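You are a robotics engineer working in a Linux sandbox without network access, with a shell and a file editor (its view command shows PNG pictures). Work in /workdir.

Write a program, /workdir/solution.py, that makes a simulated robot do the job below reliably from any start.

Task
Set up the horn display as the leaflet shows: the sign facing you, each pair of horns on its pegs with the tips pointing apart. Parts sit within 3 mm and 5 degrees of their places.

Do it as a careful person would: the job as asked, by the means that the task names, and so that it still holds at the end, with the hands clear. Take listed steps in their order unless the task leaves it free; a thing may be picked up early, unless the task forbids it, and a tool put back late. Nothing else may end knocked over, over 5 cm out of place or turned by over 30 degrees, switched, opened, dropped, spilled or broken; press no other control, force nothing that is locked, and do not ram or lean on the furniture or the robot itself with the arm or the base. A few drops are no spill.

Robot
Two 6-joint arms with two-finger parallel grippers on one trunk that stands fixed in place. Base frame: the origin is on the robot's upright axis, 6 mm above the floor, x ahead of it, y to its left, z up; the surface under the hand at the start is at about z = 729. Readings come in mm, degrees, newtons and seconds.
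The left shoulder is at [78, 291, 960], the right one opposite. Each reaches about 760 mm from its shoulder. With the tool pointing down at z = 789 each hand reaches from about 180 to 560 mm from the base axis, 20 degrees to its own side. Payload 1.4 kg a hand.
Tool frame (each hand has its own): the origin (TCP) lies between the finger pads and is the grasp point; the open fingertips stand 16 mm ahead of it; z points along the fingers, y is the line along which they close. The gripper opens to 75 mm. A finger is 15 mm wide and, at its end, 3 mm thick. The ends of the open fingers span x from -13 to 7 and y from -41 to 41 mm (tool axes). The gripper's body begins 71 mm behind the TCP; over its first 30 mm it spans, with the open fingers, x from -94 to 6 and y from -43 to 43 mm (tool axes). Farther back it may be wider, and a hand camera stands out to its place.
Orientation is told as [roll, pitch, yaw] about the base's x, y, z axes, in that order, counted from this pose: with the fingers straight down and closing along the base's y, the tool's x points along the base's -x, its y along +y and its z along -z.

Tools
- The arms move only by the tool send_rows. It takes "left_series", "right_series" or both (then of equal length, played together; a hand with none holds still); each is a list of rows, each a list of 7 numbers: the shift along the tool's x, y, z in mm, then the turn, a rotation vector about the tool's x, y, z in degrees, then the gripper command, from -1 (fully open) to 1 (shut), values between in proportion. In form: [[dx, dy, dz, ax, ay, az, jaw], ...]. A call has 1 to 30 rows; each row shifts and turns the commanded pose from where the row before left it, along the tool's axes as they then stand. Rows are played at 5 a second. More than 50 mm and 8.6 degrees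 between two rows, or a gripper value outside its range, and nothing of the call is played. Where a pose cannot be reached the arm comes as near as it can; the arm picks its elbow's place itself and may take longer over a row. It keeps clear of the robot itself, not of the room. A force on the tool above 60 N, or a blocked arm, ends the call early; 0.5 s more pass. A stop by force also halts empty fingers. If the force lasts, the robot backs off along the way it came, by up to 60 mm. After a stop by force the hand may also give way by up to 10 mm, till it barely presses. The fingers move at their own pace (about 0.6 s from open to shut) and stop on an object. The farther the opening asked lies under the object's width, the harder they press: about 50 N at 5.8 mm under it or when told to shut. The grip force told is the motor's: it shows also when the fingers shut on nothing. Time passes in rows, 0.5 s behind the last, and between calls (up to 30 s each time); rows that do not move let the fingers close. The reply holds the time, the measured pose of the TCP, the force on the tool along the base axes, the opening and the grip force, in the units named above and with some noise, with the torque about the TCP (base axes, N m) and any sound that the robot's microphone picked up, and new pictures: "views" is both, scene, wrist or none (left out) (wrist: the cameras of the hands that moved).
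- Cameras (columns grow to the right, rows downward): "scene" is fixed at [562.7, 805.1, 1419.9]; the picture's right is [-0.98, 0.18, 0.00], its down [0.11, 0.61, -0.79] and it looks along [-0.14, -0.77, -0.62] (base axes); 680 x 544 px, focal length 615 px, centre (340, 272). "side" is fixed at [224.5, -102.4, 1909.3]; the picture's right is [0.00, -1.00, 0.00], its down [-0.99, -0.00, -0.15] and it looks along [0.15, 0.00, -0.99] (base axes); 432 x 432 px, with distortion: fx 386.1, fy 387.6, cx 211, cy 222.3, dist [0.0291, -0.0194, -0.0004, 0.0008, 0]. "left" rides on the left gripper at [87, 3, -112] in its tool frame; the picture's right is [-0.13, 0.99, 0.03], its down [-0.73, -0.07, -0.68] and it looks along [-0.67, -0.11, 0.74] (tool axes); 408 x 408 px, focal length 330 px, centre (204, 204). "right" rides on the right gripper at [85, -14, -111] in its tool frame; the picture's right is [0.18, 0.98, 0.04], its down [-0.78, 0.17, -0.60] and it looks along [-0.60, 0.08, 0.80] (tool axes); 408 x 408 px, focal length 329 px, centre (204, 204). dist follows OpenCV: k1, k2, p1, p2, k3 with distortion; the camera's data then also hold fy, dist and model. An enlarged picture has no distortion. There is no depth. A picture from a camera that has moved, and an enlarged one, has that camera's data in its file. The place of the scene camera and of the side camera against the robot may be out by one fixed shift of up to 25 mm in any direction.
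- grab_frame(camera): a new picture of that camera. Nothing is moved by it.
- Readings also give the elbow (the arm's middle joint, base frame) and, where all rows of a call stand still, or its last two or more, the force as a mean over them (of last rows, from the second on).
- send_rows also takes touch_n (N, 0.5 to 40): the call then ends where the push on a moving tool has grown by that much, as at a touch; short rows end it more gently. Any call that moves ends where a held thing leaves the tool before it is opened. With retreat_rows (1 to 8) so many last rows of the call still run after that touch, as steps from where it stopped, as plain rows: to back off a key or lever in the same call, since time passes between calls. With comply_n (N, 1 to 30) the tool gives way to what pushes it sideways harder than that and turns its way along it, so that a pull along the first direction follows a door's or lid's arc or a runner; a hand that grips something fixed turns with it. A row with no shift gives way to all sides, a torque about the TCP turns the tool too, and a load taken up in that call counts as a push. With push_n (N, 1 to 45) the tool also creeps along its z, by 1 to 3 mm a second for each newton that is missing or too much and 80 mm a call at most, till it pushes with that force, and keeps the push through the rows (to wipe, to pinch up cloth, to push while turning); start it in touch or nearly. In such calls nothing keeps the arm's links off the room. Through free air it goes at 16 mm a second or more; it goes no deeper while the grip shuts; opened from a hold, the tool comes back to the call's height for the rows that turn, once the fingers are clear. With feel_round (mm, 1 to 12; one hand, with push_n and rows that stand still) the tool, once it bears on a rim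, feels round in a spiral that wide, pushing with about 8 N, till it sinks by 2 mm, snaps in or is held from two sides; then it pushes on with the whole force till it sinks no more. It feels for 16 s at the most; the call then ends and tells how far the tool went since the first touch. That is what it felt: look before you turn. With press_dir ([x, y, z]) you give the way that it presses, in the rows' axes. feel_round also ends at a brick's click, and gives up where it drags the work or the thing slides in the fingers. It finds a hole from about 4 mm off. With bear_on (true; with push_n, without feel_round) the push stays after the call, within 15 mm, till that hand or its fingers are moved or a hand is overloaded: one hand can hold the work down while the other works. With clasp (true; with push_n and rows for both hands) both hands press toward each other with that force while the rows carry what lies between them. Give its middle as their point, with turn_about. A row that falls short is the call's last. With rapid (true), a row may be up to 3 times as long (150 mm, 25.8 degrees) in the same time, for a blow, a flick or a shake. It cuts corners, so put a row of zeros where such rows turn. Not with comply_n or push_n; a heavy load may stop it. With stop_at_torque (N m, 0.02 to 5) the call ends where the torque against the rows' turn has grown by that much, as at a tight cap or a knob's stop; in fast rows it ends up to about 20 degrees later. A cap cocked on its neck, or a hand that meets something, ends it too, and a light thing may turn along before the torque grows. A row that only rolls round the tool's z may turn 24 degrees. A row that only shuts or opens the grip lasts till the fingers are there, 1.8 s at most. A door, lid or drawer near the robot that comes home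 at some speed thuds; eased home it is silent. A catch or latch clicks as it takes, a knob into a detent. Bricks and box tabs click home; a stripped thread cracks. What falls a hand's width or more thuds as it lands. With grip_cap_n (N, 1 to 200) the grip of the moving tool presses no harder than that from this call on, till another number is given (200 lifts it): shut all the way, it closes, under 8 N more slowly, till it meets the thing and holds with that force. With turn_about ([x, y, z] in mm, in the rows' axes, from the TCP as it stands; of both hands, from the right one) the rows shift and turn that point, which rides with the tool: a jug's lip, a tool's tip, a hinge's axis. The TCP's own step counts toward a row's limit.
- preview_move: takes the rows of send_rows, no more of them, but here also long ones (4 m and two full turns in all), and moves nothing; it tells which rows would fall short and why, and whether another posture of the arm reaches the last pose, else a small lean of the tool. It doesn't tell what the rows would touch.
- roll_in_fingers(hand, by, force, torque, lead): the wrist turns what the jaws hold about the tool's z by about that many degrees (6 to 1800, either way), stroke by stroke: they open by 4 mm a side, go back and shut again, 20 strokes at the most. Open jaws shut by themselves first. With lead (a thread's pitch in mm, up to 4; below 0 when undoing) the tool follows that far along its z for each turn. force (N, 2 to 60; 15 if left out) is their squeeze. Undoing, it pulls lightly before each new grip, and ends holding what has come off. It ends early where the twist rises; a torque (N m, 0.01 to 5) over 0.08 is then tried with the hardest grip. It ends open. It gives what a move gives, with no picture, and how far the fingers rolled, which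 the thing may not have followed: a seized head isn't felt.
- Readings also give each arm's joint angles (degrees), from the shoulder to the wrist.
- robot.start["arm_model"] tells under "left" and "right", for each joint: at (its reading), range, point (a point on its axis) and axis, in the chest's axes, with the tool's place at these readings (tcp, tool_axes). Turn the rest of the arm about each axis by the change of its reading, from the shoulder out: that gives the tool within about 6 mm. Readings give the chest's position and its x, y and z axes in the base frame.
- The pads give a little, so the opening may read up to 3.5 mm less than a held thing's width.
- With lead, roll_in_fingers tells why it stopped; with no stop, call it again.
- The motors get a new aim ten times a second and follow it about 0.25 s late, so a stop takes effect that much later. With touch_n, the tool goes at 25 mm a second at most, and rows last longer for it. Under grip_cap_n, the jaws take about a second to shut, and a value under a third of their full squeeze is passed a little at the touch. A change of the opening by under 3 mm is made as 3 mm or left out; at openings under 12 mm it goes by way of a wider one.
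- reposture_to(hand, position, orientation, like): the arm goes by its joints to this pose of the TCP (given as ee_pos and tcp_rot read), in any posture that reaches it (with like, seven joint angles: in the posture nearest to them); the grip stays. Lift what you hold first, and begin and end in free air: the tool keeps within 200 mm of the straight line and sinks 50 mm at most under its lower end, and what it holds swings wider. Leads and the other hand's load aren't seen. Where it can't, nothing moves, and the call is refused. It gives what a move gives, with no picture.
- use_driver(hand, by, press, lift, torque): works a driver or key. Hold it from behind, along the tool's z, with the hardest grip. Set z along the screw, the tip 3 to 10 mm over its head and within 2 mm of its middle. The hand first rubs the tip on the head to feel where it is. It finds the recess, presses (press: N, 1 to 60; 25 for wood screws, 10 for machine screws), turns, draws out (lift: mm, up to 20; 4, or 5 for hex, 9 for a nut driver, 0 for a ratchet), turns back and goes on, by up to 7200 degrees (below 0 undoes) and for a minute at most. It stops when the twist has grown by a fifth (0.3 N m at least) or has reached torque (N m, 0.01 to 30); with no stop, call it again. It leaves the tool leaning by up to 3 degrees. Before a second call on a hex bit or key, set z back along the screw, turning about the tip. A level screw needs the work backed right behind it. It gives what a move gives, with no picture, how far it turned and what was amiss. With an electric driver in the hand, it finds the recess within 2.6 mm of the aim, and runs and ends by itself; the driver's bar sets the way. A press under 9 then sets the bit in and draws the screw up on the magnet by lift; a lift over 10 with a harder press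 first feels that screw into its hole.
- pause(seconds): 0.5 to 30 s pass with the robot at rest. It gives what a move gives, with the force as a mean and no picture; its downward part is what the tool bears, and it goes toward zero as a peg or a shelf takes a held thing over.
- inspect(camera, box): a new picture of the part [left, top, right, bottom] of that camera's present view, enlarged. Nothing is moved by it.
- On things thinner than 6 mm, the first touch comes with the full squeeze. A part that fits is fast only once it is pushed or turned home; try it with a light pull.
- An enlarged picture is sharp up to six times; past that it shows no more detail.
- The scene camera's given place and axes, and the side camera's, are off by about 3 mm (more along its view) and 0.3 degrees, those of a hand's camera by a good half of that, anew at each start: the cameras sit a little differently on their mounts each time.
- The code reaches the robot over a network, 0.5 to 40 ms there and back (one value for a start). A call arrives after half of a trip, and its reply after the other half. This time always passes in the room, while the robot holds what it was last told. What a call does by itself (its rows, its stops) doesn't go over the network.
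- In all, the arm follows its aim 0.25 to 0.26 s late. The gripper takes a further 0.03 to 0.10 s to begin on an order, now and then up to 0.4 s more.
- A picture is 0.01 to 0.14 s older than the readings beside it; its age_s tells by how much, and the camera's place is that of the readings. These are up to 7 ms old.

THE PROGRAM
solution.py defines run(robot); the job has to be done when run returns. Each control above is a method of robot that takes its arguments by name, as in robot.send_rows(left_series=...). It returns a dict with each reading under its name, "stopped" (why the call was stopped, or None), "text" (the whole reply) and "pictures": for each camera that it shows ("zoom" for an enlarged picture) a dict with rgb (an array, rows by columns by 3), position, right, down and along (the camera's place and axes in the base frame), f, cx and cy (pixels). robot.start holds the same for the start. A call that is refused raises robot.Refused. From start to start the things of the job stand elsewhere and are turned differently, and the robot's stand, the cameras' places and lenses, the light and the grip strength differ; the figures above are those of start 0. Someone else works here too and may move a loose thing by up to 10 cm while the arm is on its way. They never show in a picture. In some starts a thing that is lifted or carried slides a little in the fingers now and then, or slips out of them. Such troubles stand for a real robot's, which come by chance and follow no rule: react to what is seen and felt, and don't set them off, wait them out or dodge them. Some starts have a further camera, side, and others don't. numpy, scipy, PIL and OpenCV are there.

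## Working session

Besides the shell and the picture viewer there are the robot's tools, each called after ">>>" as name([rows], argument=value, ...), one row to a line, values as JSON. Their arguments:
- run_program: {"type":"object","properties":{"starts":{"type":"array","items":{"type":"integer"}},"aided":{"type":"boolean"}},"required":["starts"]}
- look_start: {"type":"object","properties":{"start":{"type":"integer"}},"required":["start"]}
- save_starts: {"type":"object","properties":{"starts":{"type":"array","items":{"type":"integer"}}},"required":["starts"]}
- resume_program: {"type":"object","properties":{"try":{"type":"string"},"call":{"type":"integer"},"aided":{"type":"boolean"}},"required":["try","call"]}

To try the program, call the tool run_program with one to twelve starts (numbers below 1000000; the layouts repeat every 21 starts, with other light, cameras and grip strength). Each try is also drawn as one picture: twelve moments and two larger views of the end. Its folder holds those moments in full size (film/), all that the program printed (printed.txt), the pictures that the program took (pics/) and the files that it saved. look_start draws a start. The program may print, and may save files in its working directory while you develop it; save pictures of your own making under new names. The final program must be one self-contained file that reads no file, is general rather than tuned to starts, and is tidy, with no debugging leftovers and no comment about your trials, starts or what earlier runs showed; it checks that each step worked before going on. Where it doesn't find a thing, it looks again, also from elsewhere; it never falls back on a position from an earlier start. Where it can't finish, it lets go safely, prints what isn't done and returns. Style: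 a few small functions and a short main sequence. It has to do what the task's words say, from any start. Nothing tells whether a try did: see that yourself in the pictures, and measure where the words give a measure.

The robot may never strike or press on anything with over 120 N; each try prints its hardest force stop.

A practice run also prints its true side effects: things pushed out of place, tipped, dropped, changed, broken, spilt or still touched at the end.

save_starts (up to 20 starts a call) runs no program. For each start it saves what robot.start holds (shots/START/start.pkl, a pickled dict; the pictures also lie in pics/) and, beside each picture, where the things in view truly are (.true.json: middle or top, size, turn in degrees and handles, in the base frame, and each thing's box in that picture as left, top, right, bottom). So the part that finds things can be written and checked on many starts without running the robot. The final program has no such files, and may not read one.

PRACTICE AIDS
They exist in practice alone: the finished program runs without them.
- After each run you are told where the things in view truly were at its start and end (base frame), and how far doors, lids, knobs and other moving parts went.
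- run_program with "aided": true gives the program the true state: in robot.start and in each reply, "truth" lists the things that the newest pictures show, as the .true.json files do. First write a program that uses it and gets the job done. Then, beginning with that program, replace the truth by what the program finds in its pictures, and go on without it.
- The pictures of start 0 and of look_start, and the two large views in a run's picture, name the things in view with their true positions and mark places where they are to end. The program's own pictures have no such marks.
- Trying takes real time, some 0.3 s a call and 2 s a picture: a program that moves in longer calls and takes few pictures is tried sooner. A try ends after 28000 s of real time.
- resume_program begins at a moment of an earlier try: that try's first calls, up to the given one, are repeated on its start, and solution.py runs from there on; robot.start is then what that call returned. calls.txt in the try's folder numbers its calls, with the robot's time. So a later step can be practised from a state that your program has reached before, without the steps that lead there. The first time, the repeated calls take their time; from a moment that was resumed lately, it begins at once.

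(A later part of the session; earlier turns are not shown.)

```bash
cd /workdir; cat src/vision.py src/hand.py
```

```text
# ---------------------------------------------------------------- measuring in pictures
def camera_pose(picture):
    u, _, v = np.linalg.svd(np.array([picture["right"], picture["down"], picture["along"]]).T)
    return pose(picture["position"], u @ v)


class View:
    """One picture, the frame of its camera, and the robot's parts that may hide things in it."""

    def __init__(self, picture, camera, screens=()):
        self.rgb, self.camera, self.screens = picture["rgb"], camera, list(screens)
        self.f, self.centre = picture["f"], np.array([picture["cx"], picture["cy"]]) - 0.5
        self.size = np.array(self.rgb.shape[1::-1])

    @property
    def eye(self):
        return self.camera.world[:3, 3]

    def project(self, points):
        v = apply(inv(self.camera.world), points)
        return v[..., :2] / np.maximum(v[..., 2:], 1e-3) * self.f + self.centre

    def rays(self, pixels):
        v = (np.asarray(pixels) - self.centre) / self.f
        return np.concatenate([v, np.ones_like(v[..., :1])], -1) @ self.camera.world[:3, :3].T

    def window(self, points):
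        """The box round the points that is worth enlarging: six times at most, all without points."""
        low, high = 0 * self.size, self.size
        if points is not None:
            pixels = np.clip(self.project(points), 0, self.size)
            half = self.size * np.clip((np.ptp(pixels, axis=0) / self.size).max() + 0.06, 1 / 6, 1) / 2
            middle = np.clip((pixels.min(0) + pixels.max(0)) / 2, half, self.size - half)
            low, high = middle - half, middle + half
        return [round(float(edge)) for edge in (*low, *high)]

    def sees(self, points, things, own=None):
        """Which points lie in the picture with nothing before them."""
        pixels, eye = self.project(points), self.eye
        seen = ((pixels > 2) & (pixels < self.size - 3)).all(1)
        for thing in self.screens + list(things):
            back = inv(thing.world)
            grow = -0.05 if thing is own else 2.0 if thing in self.screens else 0.3
            seen[seen] = ~thing.shape.hides(apply(back, eye), apply(back, points[seen]), grow)
        return seen

    def sample(self, pixels, image=None):
        flat = np.clip(pixels, -9, 9999).astype(np.float32).reshape(-1, 2)
        grid = np.resize(flat, (len(flat) // 1000 + 1, 1000, 2))
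        image = self.rgb if image is None else image
        out = cv2.remap(image, grid, None, cv2.INTER_LINEAR, borderMode=cv2.BORDER_REPLICATE)
        return out.reshape((-1,) + image.shape[2:])[:len(flat)].reshape(pixels.shape[:-1] + image.shape[2:])


CONTRAST = np.array([[0.33, 0.33, 0.33], [1.0, -1.0, 0.0], [0.5, 0.5, -1.0]], np.float32).T


def edge_peaks(view, pixels, normals, per_mm, reach, keep=5):
    """Offsets and strengths (0 to 1) of the clearest edges along each normal."""
    stride = max(1.0, reach / 40)
    offsets = np.arange(-int(reach / stride) - 3, int(reach / stride) + 4) * stride
    along = normals[:, ::-1] * [1, -1] * np.clip(0.6 * per_mm, 1, 2)[:, None]
    taps = pixels[:, None] + offsets[:, None] * normals[:, None]
    profile = sum(view.sample(taps + along[:, None] * d).astype(np.float32) for d in range(-2, 3)) / 5
    slope = norm(ndimage.gaussian_filter1d(np.log(profile + 25) @ CONTRAST, 0.9, axis=1, order=1))
    before, mid, after = slope[:, 1:-3], slope[:, 2:-2], slope[:, 3:-1]
    peak = np.where((mid > before) & (mid >= after), mid, 0)
    place = offsets[2:-2] + stride * 0.5 * (after - before) / np.maximum(2 * mid - before - after, 1e-6)
    peak[peak < 0.4 * ndimage.maximum_filter1d(peak, 7, axis=1)] = 0
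    best = np.argsort(-peak, 1)[:, :keep]
    peak = np.take_along_axis(peak, best, 1) ** 2
    noise = max(0.006, 2.5 * np.median(slope)) ** 2
    return np.where(peak > 0, np.take_along_axis(place, best, 1), 0), peak / (peak + noise)


def edge_terms(view, thing, scene, free, wide, slack):
    """For the thing's visible edge points: how they shift with the free frames, and edges nearby."""
    W, C = thing.world, view.camera.world
    local = thing.shape.outline(apply(inv(W), view.eye))
    points = apply(W, local[:, :3])
    seen = view.sees(points, scene if thing in scene else [thing, *scene], thing)
    seen &= norm(np.cross(unit(points - view.eye), local[:, 3:] @ W[:3, :3].T)) > 0.2
    if not seen.any():
        return None
    points = points[seen]
    pixels = view.project(points)
    normals = unit(view.project(points + 0.1 * local[seen, 3:] @ W[:3, :3].T) - pixels)[:, ::-1] * [1, -1]
    per_mm = view.f / ((points - view.eye) @ C[:3, 2])
    pull = np.column_stack([normals, -(normals * (pixels - view.centre)).sum(1) / view.f])
    pull = per_mm[:, None] * pull @ C[:3, :3].T
    columns = []
    for frame, sigma in free.items():
        F = frame.world
        force = pull @ F[:3, :3] * (thing.rides_on(frame) - view.camera.rides_on(frame))
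        columns.append(np.hstack([force, np.radians(np.cross(apply(inv(F), points), force))]) * sigma)
    J = np.hstack(columns)
    reach = min(5 + wide * np.percentile(norm(J), 90), 120)
    return (J, *edge_peaks(view, pixels, normals, per_mm, reach), np.hypot(0.5, max(thing.shape.rough, slack) * per_mm))


def best_guess(J, places, strengths, noise, guesses, moved, widths):
    """Draw each guess to the nearest edges; returns the best, how firm it is, and how well each point then fits."""
    J, places, strengths, noise = (a.astype(np.float32) for a in (J, places.T, strengths.T, noise))
    for width in widths:
        spread = 1.5 * noise + np.float32(width) * norm(J)
        miss = (places[:, None] - guesses.astype(np.float32) @ J.T) / spread
        match = strengths[:, None] * np.exp(-0.5 * np.minimum(miss * miss, 30))
        total = match.sum(0) + 1e-9
        weight = total / (total + 0.3) / spread ** 2 / 2
        aim = (match * places[:, None]).sum(0) / total
        firmness = J.T * weight[:, None] @ J
        guesses = np.linalg.solve(firmness + np.eye(J.shape[1]), ((weight * aim) @ J - moved)[..., None])[..., 0]
    met = match.max(0)
    best = np.argmax(met.sum(1) - ((guesses + moved) ** 2).sum(1))
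    return guesses[best], firmness[best], met[best]


def wide_guess(terms, tries, random):
    guesses = random.normal(size=(tries, terms[0].shape[1])) * (np.arange(tries) > 0)[:, None]
    return best_guess(*terms, guesses, 0, (0.5, 0.3, 0.2, 0.1, 0.05, 0.02, 0))


def guess_in_turn(groups, tries, random):
    """Match one thing in one picture after the other, each within the room that the earlier ones leave."""
    size = groups[0][0].shape[1]
    mean, room = np.zeros(size), np.eye(size)
    for J, places, *others in sorted(groups, key=lambda group: -len(group[0]) * random.uniform(1, 3)):
        guess, firmness, met = wide_guess((J @ room, places - (J @ mean)[:, None], *others), tries, random)
        if met.sum() > 0.35 * len(met) + 3:
            gains, ways = np.linalg.eigh(firmness)
            mean, room = mean + room @ guess, room @ ways / np.sqrt(1 + abs(gains) / 20)
    return mean


def fit(views, things, free, scene=(), tries=24, slack=0.0):
    """Move the free frames, each within about its six sigmas, till the things' edges meet the pictures'.

    Returns for each thing the share of its visible edge points that were met, and their number.
    """
    start, random = {frame: frame.T for frame in free}, np.random.default_rng(0)
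    moved = np.zeros(6 * len(free))
    for wide, widths in ((2.5, (0.04, 0.02, 0)), (0.3, (0.04, 0.02, 0.01, 0)), (0, (0, 0, 0))):
        found = [(i, edge_terms(view, thing, scene, free, wide, slack))
                 for view in views for i, thing in enumerate(things)]
        groups = [group for _, group in found if group]
        if not groups:
            return np.zeros((len(things), 2))
        terms, guesses = [np.concatenate(column) for column in zip(*groups)], [0 * moved]
        if wide > 1:
            guesses = [wide_guess(terms, tries, random)[0]]
            guesses += [guess_in_turn(groups, tries, random) for _ in range(3 * (len(free) > 1 < tries))]
        guess, _, met = best_guess(*terms, np.array(guesses), moved, widths)
        moved += guess
        for (frame, sigma), change in zip(free.items(), moved.reshape(-1, 6)):
            frame.T = start[frame] @ step(change * sigma)
    owner = np.concatenate([np.full(len(group[0]), i) for i, group in found if group])
    count = np.bincount(owner, minlength=len(things))
    return np.column_stack([np.bincount(owner, met, len(things)) / np.maximum(count, 1), count])


def loose(mm, degrees):
    return np.array([mm] * 3 + [degrees] * 3, float)



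# ---------------------------------------------------------------- searching in pictures
def edge_maps(view, scene, level, spread):
    """For eight directions of an edge: how much more clearly than usual one runs near each pixel.

    Pixels where the level is hidden by the scene tell nothing, nor does the picture's rim.
    """
    image = cv2.GaussianBlur(np.log(view.rgb + np.float32(25)) @ CONTRAST, (0, 0), 0.9)
    dy, dx = np.gradient(image, axis=(0, 1))
    xx, xy, yy = (np.einsum("ijk,ijk->ij", a, b) for a, b in ((dx, dx), (dx, dy), (dy, dy)))
    power, angle = xx + yy, np.arctan2(2 * xy, xx - yy)
    strength = power / (power + 7 * np.exp(cv2.blur(np.log(power + 2e-6), (41, 41))))
    strength *= power > 0.6 * cv2.dilate(power, np.ones((3, 3)))
    pixels = np.stack(np.meshgrid(*(np.arange(3, size, 6) for size in view.size)), -1)
    rays = view.rays(pixels.reshape(-1, 2))
    depths = (level - view.eye[2]) / np.minimum(rays[:, 2], -0.05)
    free = view.sees(view.eye + rays * depths[:, None], scene) & (depths < 3.5 * view.f)
    free = cv2.resize(free.reshape(pixels.shape[:2]).astype(np.float32), tuple(view.size))
    free[[0, -1]] = free[:, [0, -1]] = 0
    wide = int(np.clip(round(spread * view.f / np.median(depths)), 1, 12))
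    maps = []
    for direction in np.arange(8, dtype=np.float32) * np.float32(np.pi / 4):
        near = strength * np.maximum(np.cos(angle - direction), 0) ** 3
        near = cv2.blur(cv2.dilate(near, np.ones((wide | 1,) * 2)), (wide + 1 | 1,) * 2)
        maps.append((120 * free * (near - cv2.blur(near, (10 * wide + 11,) * 2))).astype(np.int8))
    return np.array(maps), free > 0.5


def score_tile(view, maps, free, shape, stances, spots):
    """For each stance at each of some close spots: how much of its outline meets edges, and is in sight."""
    T = inv(view.camera.world) @ pose(spots.mean(0)) @ stances
    local = shape.sketches[np.argmax(unit(inv(T)[:, :3, 3] - shape.middle) @ SPHERE.T, 1)]
    points = apply(T, local[..., :3])
    across = np.cross(points, local[..., 3:] @ np.swapaxes(T[:, :3, :3], 1, 2))
    direction = np.round(np.arctan2(across[..., 1], across[..., 0]) * 8 / np.pi).astype(np.int32) % 8
    shifts = ((spots - spots.mean(0)) @ view.camera.world[:3, :3]).astype(np.float32)
    x, y, z = (points[..., i, None].astype(np.float32) + shifts[:, i] for i in range(3))
    gain = np.float32(view.f) / np.maximum(z, 1)
    column, row = (np.clip(v * gain + np.float32(c + 0.5), 0, int(n) - 1).astype(np.int32)
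                   for v, c, n in zip((x, y), view.centre, view.size))
    pixels = row * free.shape[1] + column
    hits = maps.take(direction[..., None] * free.size + pixels).sum(1, dtype=np.int16) / 120
    return np.array([hits, free.take(pixels).sum(1, dtype=np.int16)]) / pixels.shape[1]


def search(views, shape, stances, tiles, scene=(), spread=4.0, most=8, variants=1):
    """Poses at which the pictures seem to show the shape, the likeliest first."""
    height = apply(stances, [shape.middle])[:, 0, 2].mean() + 8
    totals = np.zeros((len(tiles), 2, len(stances), tiles.shape[1]), np.float16)
    for view in views:
        maps, free = edge_maps(view, scene, tiles[..., 2].mean() + height, spread)
        in_sight = view.sample(view.project(tiles + height * Z), free.view(np.uint8)).mean(1) > 0.15
        for i in np.flatnonzero(in_sight | (len(views) == 1)):
            totals[i] += score_tile(view, maps, free, shape, stances, tiles[i])
    found = []
    vacant = clearance(np.insert(tiles + 8 * Z, 3, 8, 2)[:, :, None], scene, 1.0) > 0
    for spots, (met, seen), allowed in zip(tiles, totals, vacant):
        scores = met / (seen + 2) * allowed
        for i in np.argsort(-scores.max(1))[:variants]:
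            found.append((scores[i].max(), pose(spots[scores[i].argmax()]) @ stances[i]))
    return [T for _, T in sorted(found, key=lambda pair: -pair[0])[:most]]


def tiling(frame, x, y, pitch):
    """Spots so far apart over a rectangle in a frame, in square tiles of nine by nine."""
    side = 9 * pitch
    axes = [(a + b) / 2 + (np.arange(n) - (n - 1) / 2) * side for a, b in (x, y) for n in [int((b - a) / side) + 1]]
    spots = box(*axes, [0])[:, None] + pitch * box(range(-4, 5), range(-4, 5), [0])
    return apply(frame, spots)


def spun(stances, headings):
    """Each stance turned about the vertical to each heading."""
    return (turn(np.outer(headings, Z))[:, None] @ np.reshape(stances, (-1, 4, 4))).reshape(-1, 4, 4)

# ---------------------------------------------------------------- the robot's own body
# Levels of a finger along the tool's z: its back edge (x), its inner and its outer face (y).
FINGER = np.array([(13.7, -4.2, 0, 2.9), (0, -19.2, 0.6, 5.3), (-15, -31.6, 1.3, 8.3), (-34, -48.2, 2.3, 16.7),
                   (-44, -68, 2.8, 22), (-54, -94, 3.3, 26), (-72, -94, 3.5, 27)], float)
FINGER_FRONT, FULL_OPEN = 6.5, 75.0
LIMBS = {1: Shape([box((-40, 40), (-42, 42), (0, 300))]), 2: Shape([box((-30, 280), (-42, 42), (20, 95))]),
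         3: Shape([box((-35, 100), (-40, 40), (-108, 30))])}
LIMB_BALLS = {1: [(0, 0, z, 55) for z in (150, 210, 270)], 2: [(x, 0, 58, 52) for x in (45, 95, 145, 195, 245)],
              3: [(0, 0, -74, 46), (70, 0, -74, 46), (60, 0, -25, 46)]}
CAMERA_BODY = Shape([box((-13, 13), (-13, 13), (-24, -3))])


@functools.lru_cache(maxsize=None)
def hand_shape(opening):
    blocks, edges = [box((-94, 9), (-46, 46), (-92, -62)), box((-74, -14), (-28, 28), (-200, -90))], []
    for side in (-1, 1):
        levels = [box((back, FINGER_FRONT), side * (opening / 2 + np.array(faces)), [z]) for z, back, *faces in FINGER]
        blocks += [np.vstack(pair) for pair in zip(levels, levels[1:])]
        edges += [line(a[i], b[i], 2) for a, b in zip(levels[:3], levels[1:]) for i in (0, 3)]
        edges += [line(*levels[0][pair], 2) for pair in ([0, 2], [2, 3])]
    return Shape(blocks, np.vstack(edges), rough=0.3)


def hand_balls(lens):
    """Balls that fill the shut hand: centre, radius, and the way each goes as the jaws open."""
    balls = [(x, y, -77, 21, 0) for x in (-78, -55, -30, -8) for y in (-30, 0, 30)]
    balls += [(-44, 0, z, 36, 0) for z in (-110, -140)] + [(*lens + (6, 0, -7), 22, 0)]
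    balls += [(x, lens[1] / 2, -120, 12, 0) for x in (0, 20, 40, 60)]
    for z in (14.4, 9, 3, -4, -12, -21, -32, -44, -57):
        back, inner, outer = (np.interp(-z, -FINGER[:, 0], column) for column in FINGER.T[1:])
        radius = (outer - inner) / 2 + 0.02 * (16 - z)
        for x in np.linspace(back + radius - 2, FINGER_FRONT - radius, int((9 - back) / (4 + radius)) + 1):
            balls += [(x, side * (inner + radius), z, radius, side) for side in (-1, 1)]
    return np.array(balls, float)


def carried(T, balls):
    """Balls (centre, radius) carried by one pose or by each of many."""
    centres = apply(T, balls[..., :3])
    return np.concatenate([centres, np.broadcast_to(balls[..., 3:4], centres.shape[:-1] + (1,))], -1)


def clearance(balls, obstacles, far=30.0):
    """The least gap, up to far, between each group of balls and the obstacles."""
    flat = balls.reshape(-1, 4).astype(np.float32)
    centres, radii = flat[:, :3].copy(), flat[:, 3].copy()
    squares, gaps = (centres * centres).sum(1), np.full(len(flat), far)
    for obstacle in obstacles:
        W, shape = obstacle.world, obstacle.shape
        middle = apply(W, shape.middle).astype(np.float32)
        near = np.flatnonzero(squares - centres @ (2 * middle) + middle @ middle < (radii + float(shape.radius + far)) ** 2)
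        for part in np.array_split(near, len(near) // 4000 + 1) if len(near) else ():
            gaps[part] = np.minimum(gaps[part], shape.distance(apply(inv(W), centres[part])) - radii[part])
    return gaps.reshape(balls.shape[:-1]).min(-1)
```

```bash
cd /workdir; cat src/arm.py src/cell.py
```

```text
# ---------------------------------------------------------------- one arm
# How far an arm may differ from its readings: joint zeros, sag, the tool's seat, the shoulder's seat.
FLAW_SIZES = np.array([[0.7, 0.7, 0.7, 3, 3, 3], [0, 0.04, 0.08, 0.25, 0.3, 0],
                       [1.5, 1.5, 1.5, 0.25, 0.25, 0.25], [2, 2, 2, 0.3, 0.3, 0.3]])
HOME = np.array([0.0, 5, 13, -18, 0, 0])
HOME_LEVERS = (frames("left", HOME + np.eye(6))[-1] - frames("left", HOME)[-1])[:, :3, 3]


def shifting(q, shift):
    """The joint turns that shift the tool a little without turning it, as far as the elbow allows."""
    a, cos, sin = np.moveaxis(np.radians(q), -1, 0), np.cos, np.sin
    pitch, bend = a[1] + a[2] + a[3], a[2] + np.arctan2(LINKS[3, 0], LINKS[3, 2])
    lean, length, lever = a[1] + 0.49 * bend, 516 * cos(bend / 2), 258 * sin(bend / 2)
    swing = (shift[1] * cos(a[0]) - shift[0] * sin(a[0])) / np.maximum(20 + length * sin(lean) - 74 * sin(pitch), 60)
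    roll = -swing * cos(pitch) / np.maximum(cos(a[4]), 0.2)
    tip = roll * sin(a[4])
    out = shift[0] * cos(a[0]) + shift[1] * sin(a[0]) + 74 * tip * cos(pitch)
    up = shift[2] - 74 * tip * sin(pitch)
    nod = (out * cos(lean) - up * sin(lean)) / np.maximum(length, 60)
    fold = -(out * sin(lean) + up * cos(lean)) * lever / np.maximum(lever, 100) ** 2
    return np.degrees(np.stack([swing, nod - 0.49 * fold, fold, tip - nod - 0.51 * fold, swing * sin(pitch), roll], -1))


def joint_errors(q, flaws):
    """By how much the joints differ from their readings, which are right for the tool's place at home."""
    a = np.radians(q)
    pitch = a[..., 1:4].sum(-1)
    wrist = -np.sin(pitch) * (1 + 0.7 * np.cos(a[..., 4]))
    elbow = wrist + 5.5 * np.cos(a[..., 1] + a[..., 2] - 0.25)
    loads = [0 * pitch, elbow + 9 * np.sin(a[..., 1]), elbow, wrist, -0.75 * np.sin(a[..., 4]) * np.cos(pitch), 0 * pitch]
    return flaws[0] + flaws[1] * np.stack(loads, -1) + shifting(q, -flaws[0] @ HOME_LEVERS)


def shoulder_error(hand, flaws):
    return pose(SHOULDER[hand]) @ step(flaws[3]) @ pose(-SHOULDER[hand])


def true_frames(hand, q, flaws):
    seat = shoulder_error(hand, flaws)
    *links, tool = (seat @ T for T in frames(hand, q + joint_errors(q, flaws)))
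    return links + [tool @ step(flaws[2])]


class Trouble(Exception):
    """A step did not work out."""


class Arm:
    """An arm with its readings, its measured flaws, its camera and what it holds."""

    def __init__(self, robot, hand):
        self.robot, self.hand, self.held, self.jaw = robot, hand, None, FULL_OPEN
        self.flaws, self.bias = np.zeros((4, 6)), np.eye(4)
        self.read(robot.start)
        self.aim = self.sensed
        self.mount = self.told_mount = inv(self.sensed) @ camera_pose(robot.start["pictures"][hand])
        self.hand_balls = hand_balls(self.mount[:3, 3])
        self.rest = np.array([20.0 if hand == "left" else -20.0, -18, 8, -5, 0, 0])

    def read(self, reply):
        turned = Rotation.from_euler("xyz", reply[self.hand + "_tcp_rot"], degrees=True).as_matrix()
        self.posture, self.opening = joints_of(self.hand, reply), reply[self.hand + "_grip_width"]
        self.sense(pose(reply[self.hand + "_ee_pos"], turned @ DOWN))

    def sense(self, sensed):
        """Renew the tool's frame from a reading of its pose."""
        self.sensed = sensed
        self.modelled = self.corrected(sensed, self.posture, self.flaws)
        self.tool = Frame(self.modelled @ self.bias, hand_shape(round(self.opening)))
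        if self.held:
            self.held.parent = self.tool

    def corrected(self, sensed, q, flaws):
        return sensed @ inv(frames(self.hand, q)[-1]) @ true_frames(self.hand, q, flaws)[-1]

    def reach(self, T):
        """The joint readings at which the tool truly has these poses, and the room to the limits."""
        true, room = solve_arm(self.hand, inv(shoulder_error(self.hand, self.flaws)) @ T
                               @ inv(step(self.flaws[2]) @ self.bias))
        q = true - self.flaws[0]
        for _ in range(4):
            q = true - joint_errors(q, self.flaws)
        return q, np.minimum(room, np.minimum(q - LOW, HIGH - q).min(-1))

    def hand_parts(self, T=None, opening=FULL_OPEN):
        """The hand and its camera, where they are now or at another pose."""
        tool = self.tool if T is None else Frame(T, hand_shape(round(min(opening, FULL_OPEN))))
        return [tool, Frame(self.mount, CAMERA_BODY, tool)]

    def parts(self, q=None, opening=FULL_OPEN):
        """The arm's bodies, where they are now or in another posture."""
        links = true_frames(self.hand, self.posture if q is None else q, self.flaws)
        return self.hand_parts(None if q is None else links[-1], opening) + [Frame(links[j], shape) for j, shape in LIMBS.items()]

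    def rest_toward(self, point):
        """Let the arm rest, from now on, with its camera on a point."""
        x, y, _ = point - SHOULDER[self.hand]
        self.rest = np.array([np.degrees(np.arctan2(y, x)), -20, 16, -5, 0, 0])

    def opened(self, opening):
        return self.hand_balls[:, :4] + np.multiply.outer(opening / 2, np.outer(self.hand_balls[:, 4], (0, 1, 0, 0)))

    def balls(self, q, opening, load=None):
        """Balls that fill the arm and its load in each posture."""
        links = true_frames(self.hand, q, self.flaws)
        tool = links[-1] @ self.bias
        groups = [carried(tool, self.opened(np.minimum(opening, FULL_OPEN)))]
        groups += [carried(links[j], np.array(balls, float)) for j, balls in LIMB_BALLS.items()]
        return np.concatenate(groups + ([carried(tool @ load.T, load.shape.balls)] if load else []), -2)

    def send(self, steps, **options):
        """Play steps of the tool."""
        rows = [[*map(float, row), float(1 - 2 * self.jaw / FULL_OPEN)] for row in steps]
        for first in range(0, len(rows), 30):
            reply = self.robot.send_rows(**{self.hand + "_series": rows[first:first + 30]}, **options)
            self.read(reply)
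            self.aim = functools.reduce(np.matmul, step(steps[first:first + 30]), self.aim)
            if reply["stopped"] or "out of reach" in reply["text"]:
                self.aim = self.sensed
                log('STOP', reply["stopped"], reply["text"][-400:])
                raise Trouble(f"the {self.hand} arm was stopped ({reply['stopped'] or 'out of reach'})")

    def follow(self, postures, paces):
        """Go through closely spaced postures, at so many mm a row."""
        poses = frames(self.hand, postures)[-1]
        moves = offset(poses[:-1], poses[1:])
        rows = np.max([norm(moves[:, :3]) / paces[1:], norm(moves[:, 3:]) / np.minimum(paces[1:] / 3, 7.6),
                       abs(np.diff(postures, axis=0)).max(1) / 11], 0)
        clock = np.concatenate([[0], np.cumsum(rows + 1e-6)])
        ticks = np.linspace(0, clock[-1], int(clock[-1]) + 2)
        poses = frames(self.hand, np.column_stack([np.interp(ticks, clock, q) for q in postures.T]))[-1]
        poses = poses @ step(np.linspace(offset(poses[0], self.aim), 0, len(poses)))
        self.send(offset(poses[:-1], poses[1:]))

    def slide(self, T, pace=15.0, **options):
        """Go straight to a pose nearby, at so many mm a row."""
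        here, there = frames(self.hand, self.reach(np.array([self.tool.T, T]))[0])[-1]
        move = offset(here, there)
        rows = int(max(norm(move[:3]) / pace, norm(move[3:]) / min(pace / 3, 8))) + 1
        poses = between(here, there, np.linspace(0, 1, rows + 1))
        self.send(offset(poses[:-1], poses[1:]), **options)

    def set_jaw(self, opening, **options):
        self.jaw = min(opening, FULL_OPEN)
        self.send(np.zeros((1, 6)), **options)

# ---------------------------------------------------------------- the workplace
class Cell:
    """The robot and all that is known about its surroundings."""

    def __init__(self, robot):
        self.robot, self.random = robot, np.random.default_rng(1)
        self.arms = [Arm(robot, hand) for hand in SHOULDER]
        self.cameras = {name: camera_pose(picture) for name, picture in robot.start["pictures"].items()
                        if name not in SHOULDER}
        stand = Shape([box((-300, 115), (-420, 420), (0, 905)), box((-140, 20), (-45, 45), (0, 2000))])
        self.fixtures = [Frame(np.eye(4), stand)]
        self.unknown = [Frame(np.eye(4), Shape([box((0, 1200), (-1200, 1200), (0, 925)),
                                                box((640, 1200), (-1200, 1200), (0, 1010))]))]
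        self.things, self.mounted, self.base, self.mat, self.scale = [], [], None, None, 1.0
        self.bare_spots = np.zeros((0, 3))

    def other(self, arm):
        return self.arms[arm is self.arms[0]]

    def nearer_arm(self, point):
        return min(self.arms, key=lambda arm: norm(point - SHOULDER[arm.hand]))

    def shape(self, kind):
        return kit_shape(kind, round(self.scale, 4))

    def grounded(self, points):
        """The points let down onto the mat or the bench beside it."""
        on_mat = self.mat.shape.distance(apply(inv(self.mat.world), points.reshape(-1, 3)) * [1, 1, 0] - Z) < 0
        levels = self.mat.world[2, 3] - MAT_THICK * self.scale * ~on_mat
        return points * [1, 1, 0] + levels.reshape(points.shape[:-1] + (1,)) * Z

    def others(self, thing):
        return [other for other in self.things if other is not thing]

    def obstacles(self, thing=None):
        return self.others(thing) + self.fixtures + self.unknown

    def blank_view(self, source):
        """What an arm's camera, or a fixed one of this name, would now have before it."""
        fixed = source in self.cameras
        camera = Frame(self.cameras[source]) if fixed else Frame(source.mount, parent=source.tool)
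        return View(self.robot.start["pictures"][source if fixed else source.hand], camera,
                    [part for arm in self.arms for part in arm.parts()])

    def view(self, source, points=None):
        """A new picture, enlarged round the points if there are any."""
        fixed, window = source in self.cameras, self.blank_view(source).window(points)
        picture = self.robot.inspect(camera=source if fixed else source.hand, box=window)["pictures"]["zoom"]
        if not fixed:
            source.sense(camera_pose(picture) @ inv(source.told_mount))
        blank = self.blank_view(source)
        return View(picture, blank.camera, blank.screens)


class Router:
    """Finds a way between two postures that keeps the arm and its load clear of everything."""

    LEVERS = np.array([9, 9, 7, 5, 4, 4])

    def __init__(self, cell, arm, goal):
        self.arm, self.random, self.ends = arm, cell.random, np.array([arm.posture, goal])
        self.obstacles = cell.obstacles(arm.held) + cell.other(arm).parts()
        self.end_balls = arm.balls(self.ends, arm.opening, arm.held)
        self.end_gaps = clearance(self.end_balls[:, :, None], self.obstacles)

    def leg(self, a, b):
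        """Closely spaced postures from a to b, their gaps, and how many in a row are wide enough."""
        postures = np.linspace(a, b, int(norm((b - a) * self.LEVERS) / 14) + 3)
        balls = self.arm.balls(postures, self.arm.opening, self.arm.held)
        gaps = clearance(balls[:, :, None], self.obstacles)
        floor = np.minimum(self.end_gaps - 1, 1)[:, None]
        needed = np.minimum((floor + 0.08 * norm(balls - self.end_balls[:, None])).min(0), 18)
        return postures, gaps.min(1), np.append((gaps >= needed).all(1), False).argmin()

    def is_free(self, a, b):
        postures, _, free = self.leg(a, b)
        return free == len(postures)

    def branch(self, path):
        """The path with one more free leg, mostly upward and toward the shoulder."""
        T = true_frames(self.arm.hand, path[-1], self.arm.flaws)[-1] @ self.arm.bias
        ways = [Z, Z, -T[:3, 2], unit(SHOULDER[self.arm.hand] - T[:3, 3])]
        shift = unit(self.random.random(4) ** 2 @ ways + self.random.normal(0, 0.15, 3)) * self.random.uniform(30, 200)
        q, room = self.arm.reach(pose(shift) @ T)
        if room < 2 or self.random.random() < 0.25:
            q = path[-1] + self.random.random(6) * (self.arm.rest - path[-1]) + self.random.normal(0, 10, 6)
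        postures, _, free = self.leg(path[-1], np.clip(q, LOW + 2, HIGH - 2))
        return path + [postures[free - 1]] if free > 2 else path

    def find(self):
        trees = [[[end]] for end in self.ends]
        for attempt in range(600):
            tree, facing = trees[attempt % 2], trees[1 - attempt % 2]
            if attempt:
                tree.append(self.branch(tree[int(len(tree) * self.random.random() ** 2)]))
            nearest = min(facing, key=lambda path: norm((path[-1] - tree[-1][-1]) * self.LEVERS))
            for path in (nearest, facing[-1]):
                if self.is_free(tree[-1][-1], path[-1]):
                    return self.shortened((tree[-1] + path[::-1])[::-1 if attempt % 2 else 1])
        raise Trouble("no free way was found for the arm")

    def shortened(self, stops):
        legs, at = [], 0
        while at < len(stops) - 1:
            to = next(i for i in range(len(stops) - 1, at, -1) if i == at + 1 or self.is_free(stops[at], stops[i]))
            legs.append(self.leg(stops[at], stops[to])[:2])
            at = to
        return map(np.concatenate, zip(*legs))


def travel(cell, arm, goal):
    """Take the arm to a posture, slowly where it is near things."""
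    if abs(goal - arm.posture).max() > 0.7:
        postures, gaps = Router(cell, arm, goal).find()
        arm.follow(postures, np.clip(1.6 * ndimage.minimum_filter1d(gaps, 5), 14, 46))


def rest(cell, arm):
    travel(cell, arm, arm.rest)


def face(cell, arm, points, distance, earlier=(), facing=Z):
    """Turn the arm's camera on the points, otherwise than in earlier views; tells whether it could."""
    centre, count, random = points.mean(0), 4000, cell.random
    R = rot(random.uniform(-70, 70, (count, 3)) * [1, 1, 0]) @ rot(np.outer(random.uniform(0, 360, count), Z)) @ DOWN
    stretch = 1 + 0.8 * random.random(count) ** 2
    aims = apply(arm.mount, np.outer(distance * stretch, unit([0, -0.2, 1])))
    T = pose(centre, R) @ pose(-aims)
    postures, room = arm.reach(T)
    cameras = T @ arm.mount
    sights, novelty = unit(cameras[:, :3, 3] - centre), np.full(count, 2.0)
    for view in earlier:
        novelty = np.minimum(novelty, np.minimum(2 * norm(sights - unit(view.eye - centre)), 1)
                             + np.minimum(norm(cameras[:, :3, 0] - view.camera.world[:3, 0]), 1))
    merit = 0.5 * novelty + np.minimum(sights @ facing, 0.8) - 0.6 * stretch - norm(postures - arm.posture) / 900
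    order = np.flatnonzero(room > 6)[np.argsort(-merit[room > 6])][:400]
    obstacles = cell.obstacles(arm.held) + cell.other(arm).parts()
    if len(order):
        order = order[clearance(arm.balls(postures[order], arm.opening, arm.held), obstacles) > 25][:30]
    view = cell.blank_view(arm)
    for i in order:
        tool = Frame(T[i], arm.tool.shape)
        view.camera.parent, view.screens = tool, [tool] + obstacles[-5:]
        merit[i] += view.sees(points, cell.things).mean()
    if len(order):
        travel(cell, arm, postures[order[merit[order].argmax()]])
    return len(order) > 0
```

```bash
cd /workdir; cat src/calib.py src/survey.py
```

```text
# ---------------------------------------------------------------- calibrating on the base
def best_fit(views, shape, guesses, sigma, scene=()):
    """The best of some guessed poses after fitting, with the share of its edges that were met."""
    trials = [Frame(T, shape) for T in guesses]
    marks = [fit(views, [trial], {trial: sigma}, scene)[0] for trial in trials]
    shares = [share * count / (count + 10) for share, count in marks]
    return (trials[np.argmax(shares)].T, max(shares)) if trials else (None, 0.0)


def find_base(cell):
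    """The base's rough pose, from the fixed cameras or else from the hands'."""
    shape, bench = base_shape(), pose((500, 0, 760))
    tiles, stances = tiling(bench, (-160, 160), (-340, 340), 8), spun(np.eye(4), range(-28, 29, 4))
    spots = [None] * len(cell.cameras) + [(0, y, 0) for y in (100, -100, 250, -250, 0, 0)]
    found = []
    for source, spot in zip(list(cell.cameras) + cell.arms * 3, spots):
        if spot is None or face(cell, source, apply(bench, [spot]), 480):
            views = [cell.view(source, None if spot else tiles.reshape(-1, 3))]
            found.append(best_fit(views, shape, search(views, shape, stances, tiles, spread=9), (8, 8, 20, 1, 1, 2)))
            if found[-1][1] > 0.55:
                break
            if spot:
                rest(cell, source)
    T, share = max(found, key=lambda pair: pair[1])
    if share < 0.3:
        raise Trouble("the base was not found")
    cell.base = Frame(pose(T[:3, 3], rot(Z * heading(T))), shape, kind="base")
    cell.things, cell.mounted = [cell.base], [cell.base]


def apparent_base(cell, view):
    """Where the base seems to be to a camera whose own pose is only roughly known."""
    base = cell.base
    stances, tiles = spun(pose(R=base.T[:3, :3]), range(-9, 10, 3)), tiling(base.T, (-60, 60), (-60, 60), 5)
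    guesses = [base.T] + search([view], base.shape, stances, tiles, spread=8, most=3)
    return best_fit([view], base.shape, guesses, (6, 6, 12, 3, 3, 2), cell.things[1:])[0]


class Sighting:
    """A hand camera's view with the arm's readings, and the directions in which it saw landmarks."""

    def __init__(self, cell, arm):
        self.view, self.arm = cell.view(arm), arm
        self.sensed, self.posture, self.marks = arm.sensed, arm.posture, {}

    def measure(self, cell, thing, guess):
        seen, view = Frame(guess, thing.shape), self.view
        others = [other for other in cell.things if other is not thing]
        share, count = fit([view], [seen], {seen: loose(3, 0.5)}, others, 12)[0]
        points = thing.shape.outline(apply(inv(seen.T), view.eye))[:, :3]
        self.marks.pop(thing, None)
        if share > 0.42 and count > 0.3 * len(points):
            points = points[view.sees(apply(seen.T, points), others)]
            points = points[np.linspace(0, len(points) - 1, 12).astype(int)]
            self.marks[thing] = points / cell.scale, unit(apply(inv(view.camera.world) @ seen.T, points))


def adjust(cell, sightings):
    """Find the arms' flaws, the things' poses and the kit's scale that best explain the sightings."""
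    poses = np.array([thing.T for thing in cell.things])
    data = [[np.array(column) for column in zip(*[(s.sensed, s.posture, cell.things.index(thing), *marks)
                                                  for s in sightings if s.arm is arm for thing, marks in s.marks.items()])]
            for arm in cell.arms]

    def unpack(x):
        moves = x[49:].reshape(-1, 4)
        moved = pose(poses[:, :3, 3] + 50 * moves[:, :3], rot(10 * moves[:, 3:] * Z) @ poses[:, :3, :3])
        return x[:48].reshape(2, 4, 6) * FLAW_SIZES, 1 + 0.04 * x[48], moved

    def misses(x):
        (flaws, scale, moved), found = unpack(x), [x]
        for arm, own, columns in zip(cell.arms, flaws, data):
            if columns:
                sensed, postures, which, landmarks, rays = columns
                seen = apply(inv(arm.corrected(sensed, postures, own) @ arm.mount) @ moved[which], landmarks * scale)
                miss = (seen - rays * norm(seen)[..., None]).reshape(len(seen), -1) / 1.2
                found.append((miss / (1 + norm(miss)[:, None] ** 2 / 9) ** 0.35).ravel())
        return np.concatenate(found)

    known = np.r_[np.ravel([arm.flaws / np.maximum(FLAW_SIZES, 1e-9) for arm in cell.arms]), (cell.scale - 1) / 0.04]
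    flaws, cell.scale, moved = unpack(optimize.least_squares(misses, np.r_[known, np.zeros(4 * len(poses))], max_nfev=12, ftol=1e-3).x)
    for thing, T in zip(cell.things, moved):
        thing.T, thing.shape = T, cell.shape(thing.kind)
    for arm, own in zip(cell.arms, flaws):
        arm.flaws = own
        arm.sense(arm.sensed)
    for s in sightings:
        s.view.camera.parent.T = s.arm.corrected(s.sensed, s.posture, s.arm.flaws)


def refine(cell, sightings):
    """Measure every known thing anew in every sighting, and adjust to that."""
    for sighting, thing in itertools.product(sightings, cell.things):
        sighting.measure(cell, thing, thing.T)
    adjust(cell, sightings)


def calibrate_mount(arm, pictures):
    """Where the hand's camera truly sits, from the edges of the open fingers."""
    camera = Frame(arm.told_mount)
    fit([View(picture, camera) for picture in pictures], [Frame(np.eye(4), hand_shape(FULL_OPEN))],
        {camera: (2, 2, 3, 0.2, 0.2, 0.2)})
    arm.mount = camera.T


def calibrate_fixed_camera(cell, name):
    """Where a fixed camera truly is among the known things; it is given up if they can't be made out."""
    views = [cell.view(name, thing.corners) for thing in cell.things[:6]]
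    pivot = Frame(cell.base.T)
    camera = Frame(inv(apparent_base(cell, cell.view(name, cell.base.middle + 250 * SPHERE))) @ cell.cameras[name], parent=pivot)
    for view in views:
        view.camera = camera
    for sigma in (loose(4, 1), loose(1.5, 0.3)):
        marks = fit(views, cell.things, {pivot: sigma}, cell.things, 12)
    cell.cameras[name] = camera.world
    if marks.prod(1).sum() < 0.3 * marks[:, 1].sum() + 20:
        del cell.cameras[name]


def calibrate(cell):
    """Look at the base from many sides with each hand, and learn from that how the arms err."""
    sightings = []
    for arm in cell.arms:
        arm.set_jaw(FULL_OPEN)
        calibrate_mount(arm, [cell.robot.grab_frame(camera=arm.hand)["pictures"][arm.hand]])
        rest(cell, arm)
    find_base(cell)
    for arm in cell.arms:
        rest(cell, cell.other(arm))
        own = []
        for _ in range(12):
            points = apply(cell.base.T, cell.base.shape.edges[::8, :3] * [1, 1, 0] + Z)
            if sum(bool(s.marks) for s in own) < 8 and face(cell, arm, points, 340, [s.view for s in own]):
                own.append(Sighting(cell, arm))
                own[-1].measure(cell, cell.base, apparent_base(cell, own[-1].view))
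                if len(own) % 3 == 0:
                    adjust(cell, sightings + own)
        if sum(bool(s.marks) for s in own) < 4:
            raise Trouble(f"the {arm.hand} hand's camera could not make out the base")
        sightings += own
    adjust(cell, sightings)
    refine(cell, sightings)
    return sightings

# ---------------------------------------------------------------- finding the parts
KIT = {"shelf": 2, "sign": 1, "side": 2, "horn": 12}
HORN_BALANCE = np.array([2.0, 0, 19.0])


def resting(shape, turns, gap=0.0):
    """Poses with these turns in which the shape's middle is over the origin and its lowest point at gap."""
    T = pose(R=turns)
    return pose(-apply(T, [shape.middle])[:, 0] * [1, 1, 0] + np.outer(gap - apply(T, shape.corners)[..., 2].min(1), Z)) @ T


def lying(horn):
    """How a horn's shape lies, rolled by each eighth of a turn."""
    rolls = [resting(horn, rot(np.outer(range(60, 125), Y)) @ rot(Z * roll)) for roll in range(0, 360, 45)]
    return np.array([poses[apply(poses, [HORN_BALANCE])[:, 0, 2].argmin()] for poses in rolls])


def stances_of(kind, shape):
    """The ways in which a part may stand or lie: for each, its poses and how far it may differ from them."""
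    upright, level, tipped = np.eye(3)[None], (2, 2, 2, 0.2, 0.2, 2), (2, 2, 4, 5, 5, 12)
    if kind == "horn":
        return [(spun(np.eye(4), range(0, 360, 15)), (1.5, 1.5, 1.5, 0.2, 0.2, 6)), (spun(lying(shape), range(0, 360, 15)), tipped)]
    return [(spun(resting(shape, upright, 8.0 * (kind == "shelf")), np.linspace(0, 360 if kind == "side" else 180, 60, False)), level)]


def nearest_views(cell, views, thing, most=6):
    """The views that show the thing best."""
    points = carried(thing.world, thing.shape.balls)[::3, :3]
    merits = [view.sees(points, cell.others(thing)).mean() * min(view.f / norm(view.eye - thing.middle), 1.3) for view in views]
    return [views[i] for i in np.argsort(merits)[::-1][:most] if merits[i] > 0.1]


def agreement(views, thing, scene):
    """The share of the thing's edges that the views show, each allowed to err a little."""
    marks = np.zeros((len(views), 2))
    for mark, view in zip(marks, views):
        seen = Frame(thing.world, thing.shape)
        mark[:] = fit([view], [seen], {seen: loose(1, 0.3)}, [other for other in scene if other is not thing], 4)[0]
    return marks.prod(1).sum() / (marks[:, 1].sum() + 15)


def fit_in_views(cell, views, thing, sigma, scene):
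    """Fit the thing to the views that show it best; returns the share of its edges met in them."""
    views = nearest_views(cell, views, thing)
    fit(views, [thing], {thing: sigma}, scene, 12, 1.0)
    return agreement(views, thing, scene)


def upright(thing):
    return thing.world[2, 2] > 0.9


def overlaps(thing, others):
    return clearance(carried(thing.world, thing.shape.balls), others) < -2.5


def candidates(cell, views, kind, tiles, wanted, variants=1):
    """Parts of a kind that the views show apart from the known things, the surest first, with their marks."""
    shape, found, chosen = cell.shape(kind), [], []
    for stances, sigma in stances_of(kind, shape):
        sure = [thing for mark, thing in chosen if mark > 0.55]
        if len(sure) >= wanted:
            break
        most = 5 * (wanted - len(sure)) + 5
        for T in search(views, shape, stances, cell.grounded(tiles), cell.things + sure, 5, most, variants):
            thing = Frame(T, shape, kind=kind)
            if not overlaps(thing, sure):
                found.append((fit_in_views(cell, views, thing, sigma, cell.things + sure), thing))
                sure += [thing] * int(found[-1][0] > 0.55 and variants == 1)
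        chosen = []
        for mark, thing in sorted(found, key=lambda pair: -pair[0]):
            if not overlaps(thing, cell.things + [other for _, other in chosen]):
                chosen.append((mark, thing))
    return chosen


def find_leaflet(cell, views):
    """The leaflet, which leans back behind the base."""
    shape, foot = leaflet_shape(), cell.base.T @ pose((145, 0, -26))
    stances = spun(pose(R=foot[:3, :3] @ rot(-60 * Y)), range(-24, 25, 2))
    guesses = search(views, shape, stances, tiling(foot, (-70, 110), (-200, 200), 5), spread=7, most=3)
    return Frame(best_fit(views, shape, guesses, (4, 4, 2, 1, 1, 1), cell.things)[0], shape, kind="leaflet")


def stand_under(thing, level):
    """Room for the low holders or battens on which a board is delivered."""
    height, margin = {"shelf": (7, (4, 0)), "sign": (12, (9, -40)), "side": (14, (-22, 8))}[thing.kind]
    x, y = (span(0, size) for size in np.ptp(thing.shape.corners, axis=0)[:2] + 2 * np.array(margin))
    return Frame(thing.T, Shape([box(x, y, level - thing.T[2, 3] + np.array([0, height]))]))


def sweep(cell, earlier=()):
    """Sightings of the whole bench, each half by its own hand."""
    sightings = []
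    for arm, side in zip(cell.arms[::-1], (-1, 1)):
        for x, y in ((-140, 120), (50, 170), (90, 310), (-130, 300), (-100, 440), (100, 450)):
            points = apply(cell.base.T, (x, side * y, 1) + box((-60, 0, 60), (-70, 0, 70), [0]))
            for _ in range(2):
                if face(cell, arm, points, 360, [s.view for s in [*earlier, *sightings[-1:]]]):
                    sightings.append(Sighting(cell, arm))
        rest(cell, arm)
    return sightings


def close_views(cell, points, distance, count=2, facing=Z):
    """Enlarged views of the points from several sides, by the nearer hand."""
    arm, views = cell.nearer_arm(points.mean(0)), []
    rest(cell, cell.other(arm))
    while len(views) < count and face(cell, arm, points, distance, views, facing):
        views.append(cell.view(arm, points))
    return views


def examine(cell, kind, point, reach):
    """The likeliest part of a kind within reach of a point, and its mark, from a close look."""
    extent = reach + cell.shape(kind).radius
    views = close_views(cell, point + box((-extent, 0, extent), (-extent, 0, extent), [0]), 130 + 1.6 * extent, 3)
    found = candidates(cell, views, kind, tiling(pose(point), (-reach, reach), (-reach, reach), 3), 1, 4) if views else []
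    return found[0] if found else (0.0, None)


def find_parts(cell, sightings, kind):
    """Add all parts of a kind to the known things; doubtful ones get a closer look."""
    tiles = tiling(cell.base.T, (-240, 260), (-550, 550), 4) if kind == "horn" else tiling(cell.base.T, (-240, 130), (-400, 400), 6)
    missing = KIT[kind] - sum(thing.kind == kind for thing in cell.things)
    for _ in range(3):
        for mark, thing in candidates(cell, [s.view for s in sightings], kind, tiles, missing)[:missing + 3]:
            if mark < 0.45 or kind == "horn" and (mark < 0.55 or not upright(thing)):
                mark, thing = examine(cell, kind, thing.middle, 20)
            if mark > 0.43:
                cell.things.append(thing)
                missing -= 1
            if not missing:
                return
        sightings += sweep(cell, sightings)
    print(f"Not found: {missing} of the {kind} parts.")


def turn_lettering(cell, views, sign):
    """Turn the sign's frame so that the face with the lettering looks along its -x."""
    lettered = []
    for side in (-1, 1):
        points = apply(sign.T, box([side * SIGN_THICK], np.linspace(-100, 100, 60), np.linspace(28, 50, 8)) * cell.scale)
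        contrasts = []
        for view in views:
            seen = points[view.sees(points, cell.things, sign)]
            if len(seen) > 150 and side * unit(view.eye - sign.middle) @ sign.T[:3, 0] > 0.25:
                dark, light = np.percentile(view.sample(view.project(seen))[:, 0], (30, 93)) + 10
                contrasts.append(light / dark)
        lettered.append(np.median(contrasts or [1.5]))
    if lettered[1] > lettered[0]:
        sign.T = sign.T @ turn(Z * 180)


COLOURS = {"black": (0.22, 0.22, 0.23), "red": (0.65, 0.2, 0.2), "gold": (0.95, 0.72, 0.25),
           "green": (0.3, 0.55, 0.3), "white": (0.95, 0.95, 0.93), "blue": (0.25, 0.38, 0.75)}


def tint(cell, views, thing, points, grey_points):
    """The colour at the points against that at some neutral points, as logarithms."""
    found = []
    for view in views:
        groups = [group[view.sees(group, cell.others(thing))] for group in (points, grey_points)]
        if min(map(len, groups)) > 2:
            own, grey = (np.log(np.median(view.sample(view.project(group)), 0) + 6.0) for group in groups)
            found.append(own - grey)
    return np.median(found or [np.zeros(3)], 0)


def name_colours(tints, names):
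    """Names for the tints, with each of the names used once at most."""
    misses = (np.reshape(tints, (-1, 1, 3)) - np.log([COLOURS[name] for name in names])) @ CONTRAST
    return [names[j] for j in optimize.linear_sum_assignment(norm(misses) ** 2)[1]]


def colour_horns(cell, views):
    """Give the horns that have no colour yet those that are left."""
    horns, tints, names = [], [], 2 * list(COLOURS)
    for horn in (thing for thing in cell.things if thing.kind == "horn"):
        if horn.colour:
            names.remove(horn.colour)
        else:
            around = cell.grounded(circle(horn.middle, 55, 40)[:, :3]) + Z
            tints.append(tint(cell, nearest_views(cell, views, horn), horn, apply(horn.T, horn.shape.rings[5:20, :3]), around))
            horns.append(horn)
    for horn, colour in zip(horns, name_colours(tints, names)):
        horn.colour = colour


def read_leaflet(cell, views, leaflet):
    """The colours of the six pairs in the leaflet's plan: front row first, left before right."""
    plan = Frame(leaflet.T @ pose(PLAN_AT + Z), plan_shape())
    views = views + close_views(cell, plan.middle + 1.4 * (plan.corners - plan.middle) + 5 * Z, 280, 2, plan.T[:3, 2])
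    views = nearest_views(cell, views, plan)
    if fit_in_views(cell, views, plan, loose(3, 1), cell.others(leaflet)) < 0.45:
        raise Trouble("the leaflet's plan could not be read")
    paper = apply(plan.T, box([49], np.linspace(-60, 60, 30), [0]))
    pairs = [box(span(x, 8), [y + d for y in pair for d in (-4, 4)], [0]) * PLAN_SCALE for x in ROW_X for pair in (PEG_Y[:2], PEG_Y[2:])]
    return name_colours([tint(cell, views, leaflet, apply(plan.T, points), paper) for points in pairs], list(COLOURS))


def note_bare_spots(cell, views):
    """Remember the spots on the bench that some view shows to be plain and bare."""
    spots = cell.grounded(apply(cell.base.T, box(range(-215, 100, 15), range(-480, 481, 15), [0])))
    patches = spots[:, None] + np.vstack([circle(Z, radius, 20)[:, :3] for radius in (8, 16, 24)])
    bare = np.zeros(len(spots), bool)
    for view in views:
        near = np.flatnonzero(~bare & view.sees(spots + Z, cell.things))
        shades = np.log(view.sample(view.project(patches[near])) + 10.0) @ CONTRAST
        bare[near] = (np.ptp(shades, axis=1) < (0.3, 0.12, 0.16)).all(1) if len(near) else False
    level = np.ptp(cell.grounded(patches)[..., 2], axis=1) == 0
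    cell.bare_spots = np.unique(np.vstack([cell.bare_spots, spots[bare & level]]), axis=0)


def survey(cell):
    """Calibrate, find every part and read the leaflet; returns the colours of the six pairs."""
    sightings = calibrate(cell)
    bounds = [box((-900, 900), y, (-300, 900)) for y in ((-900, -630), (700, 900))]
    bench = box((-260, 600), (-700, 700), (-90, -(MAT_DEPTH + MAT_THICK) * cell.scale))
    cell.mat = Frame(pose(np.array([-58, 0, -MAT_DEPTH]) * cell.scale), mat_shape().scaled(cell.scale), cell.base)
    cell.fixtures += [Frame(np.eye(4), Shape(bounds + [bench]), cell.base), cell.mat]
    sightings += sweep(cell)
    for kind in ("shelf", "sign", "side"):
        find_parts(cell, sightings, kind)
    refine(cell, sightings)
    refine(cell, sightings)
    views = [s.view for s in sightings]
    fit(views, [cell.mat], {cell.mat: (6, 6, 0.3, 0, 0, 0.5)}, cell.things)
    leaflet = find_leaflet(cell, views)
    cell.things.append(leaflet)
    cell.unknown = [Frame(cell.base.T, Shape([box((-260, 600), (-700, 700), (-90, 55))]))]
    find_parts(cell, sightings, "horn")
    cell.unknown = [stand_under(thing, cell.mat.world[2, 3]) for thing in cell.things if thing.kind in ("shelf", "sign", "side")]
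    for name in list(cell.cameras):
        calibrate_fixed_camera(cell, name)
    for sign in (thing for thing in cell.things if thing.kind == "sign"):
        turn_lettering(cell, views, sign)
    colour_horns(cell, [s.view for s in sightings])
    note_bare_spots(cell, views)
    for arm in cell.arms:
        arm.rest_toward(cell.base.middle)
    return read_leaflet(cell, views, leaflet)
```

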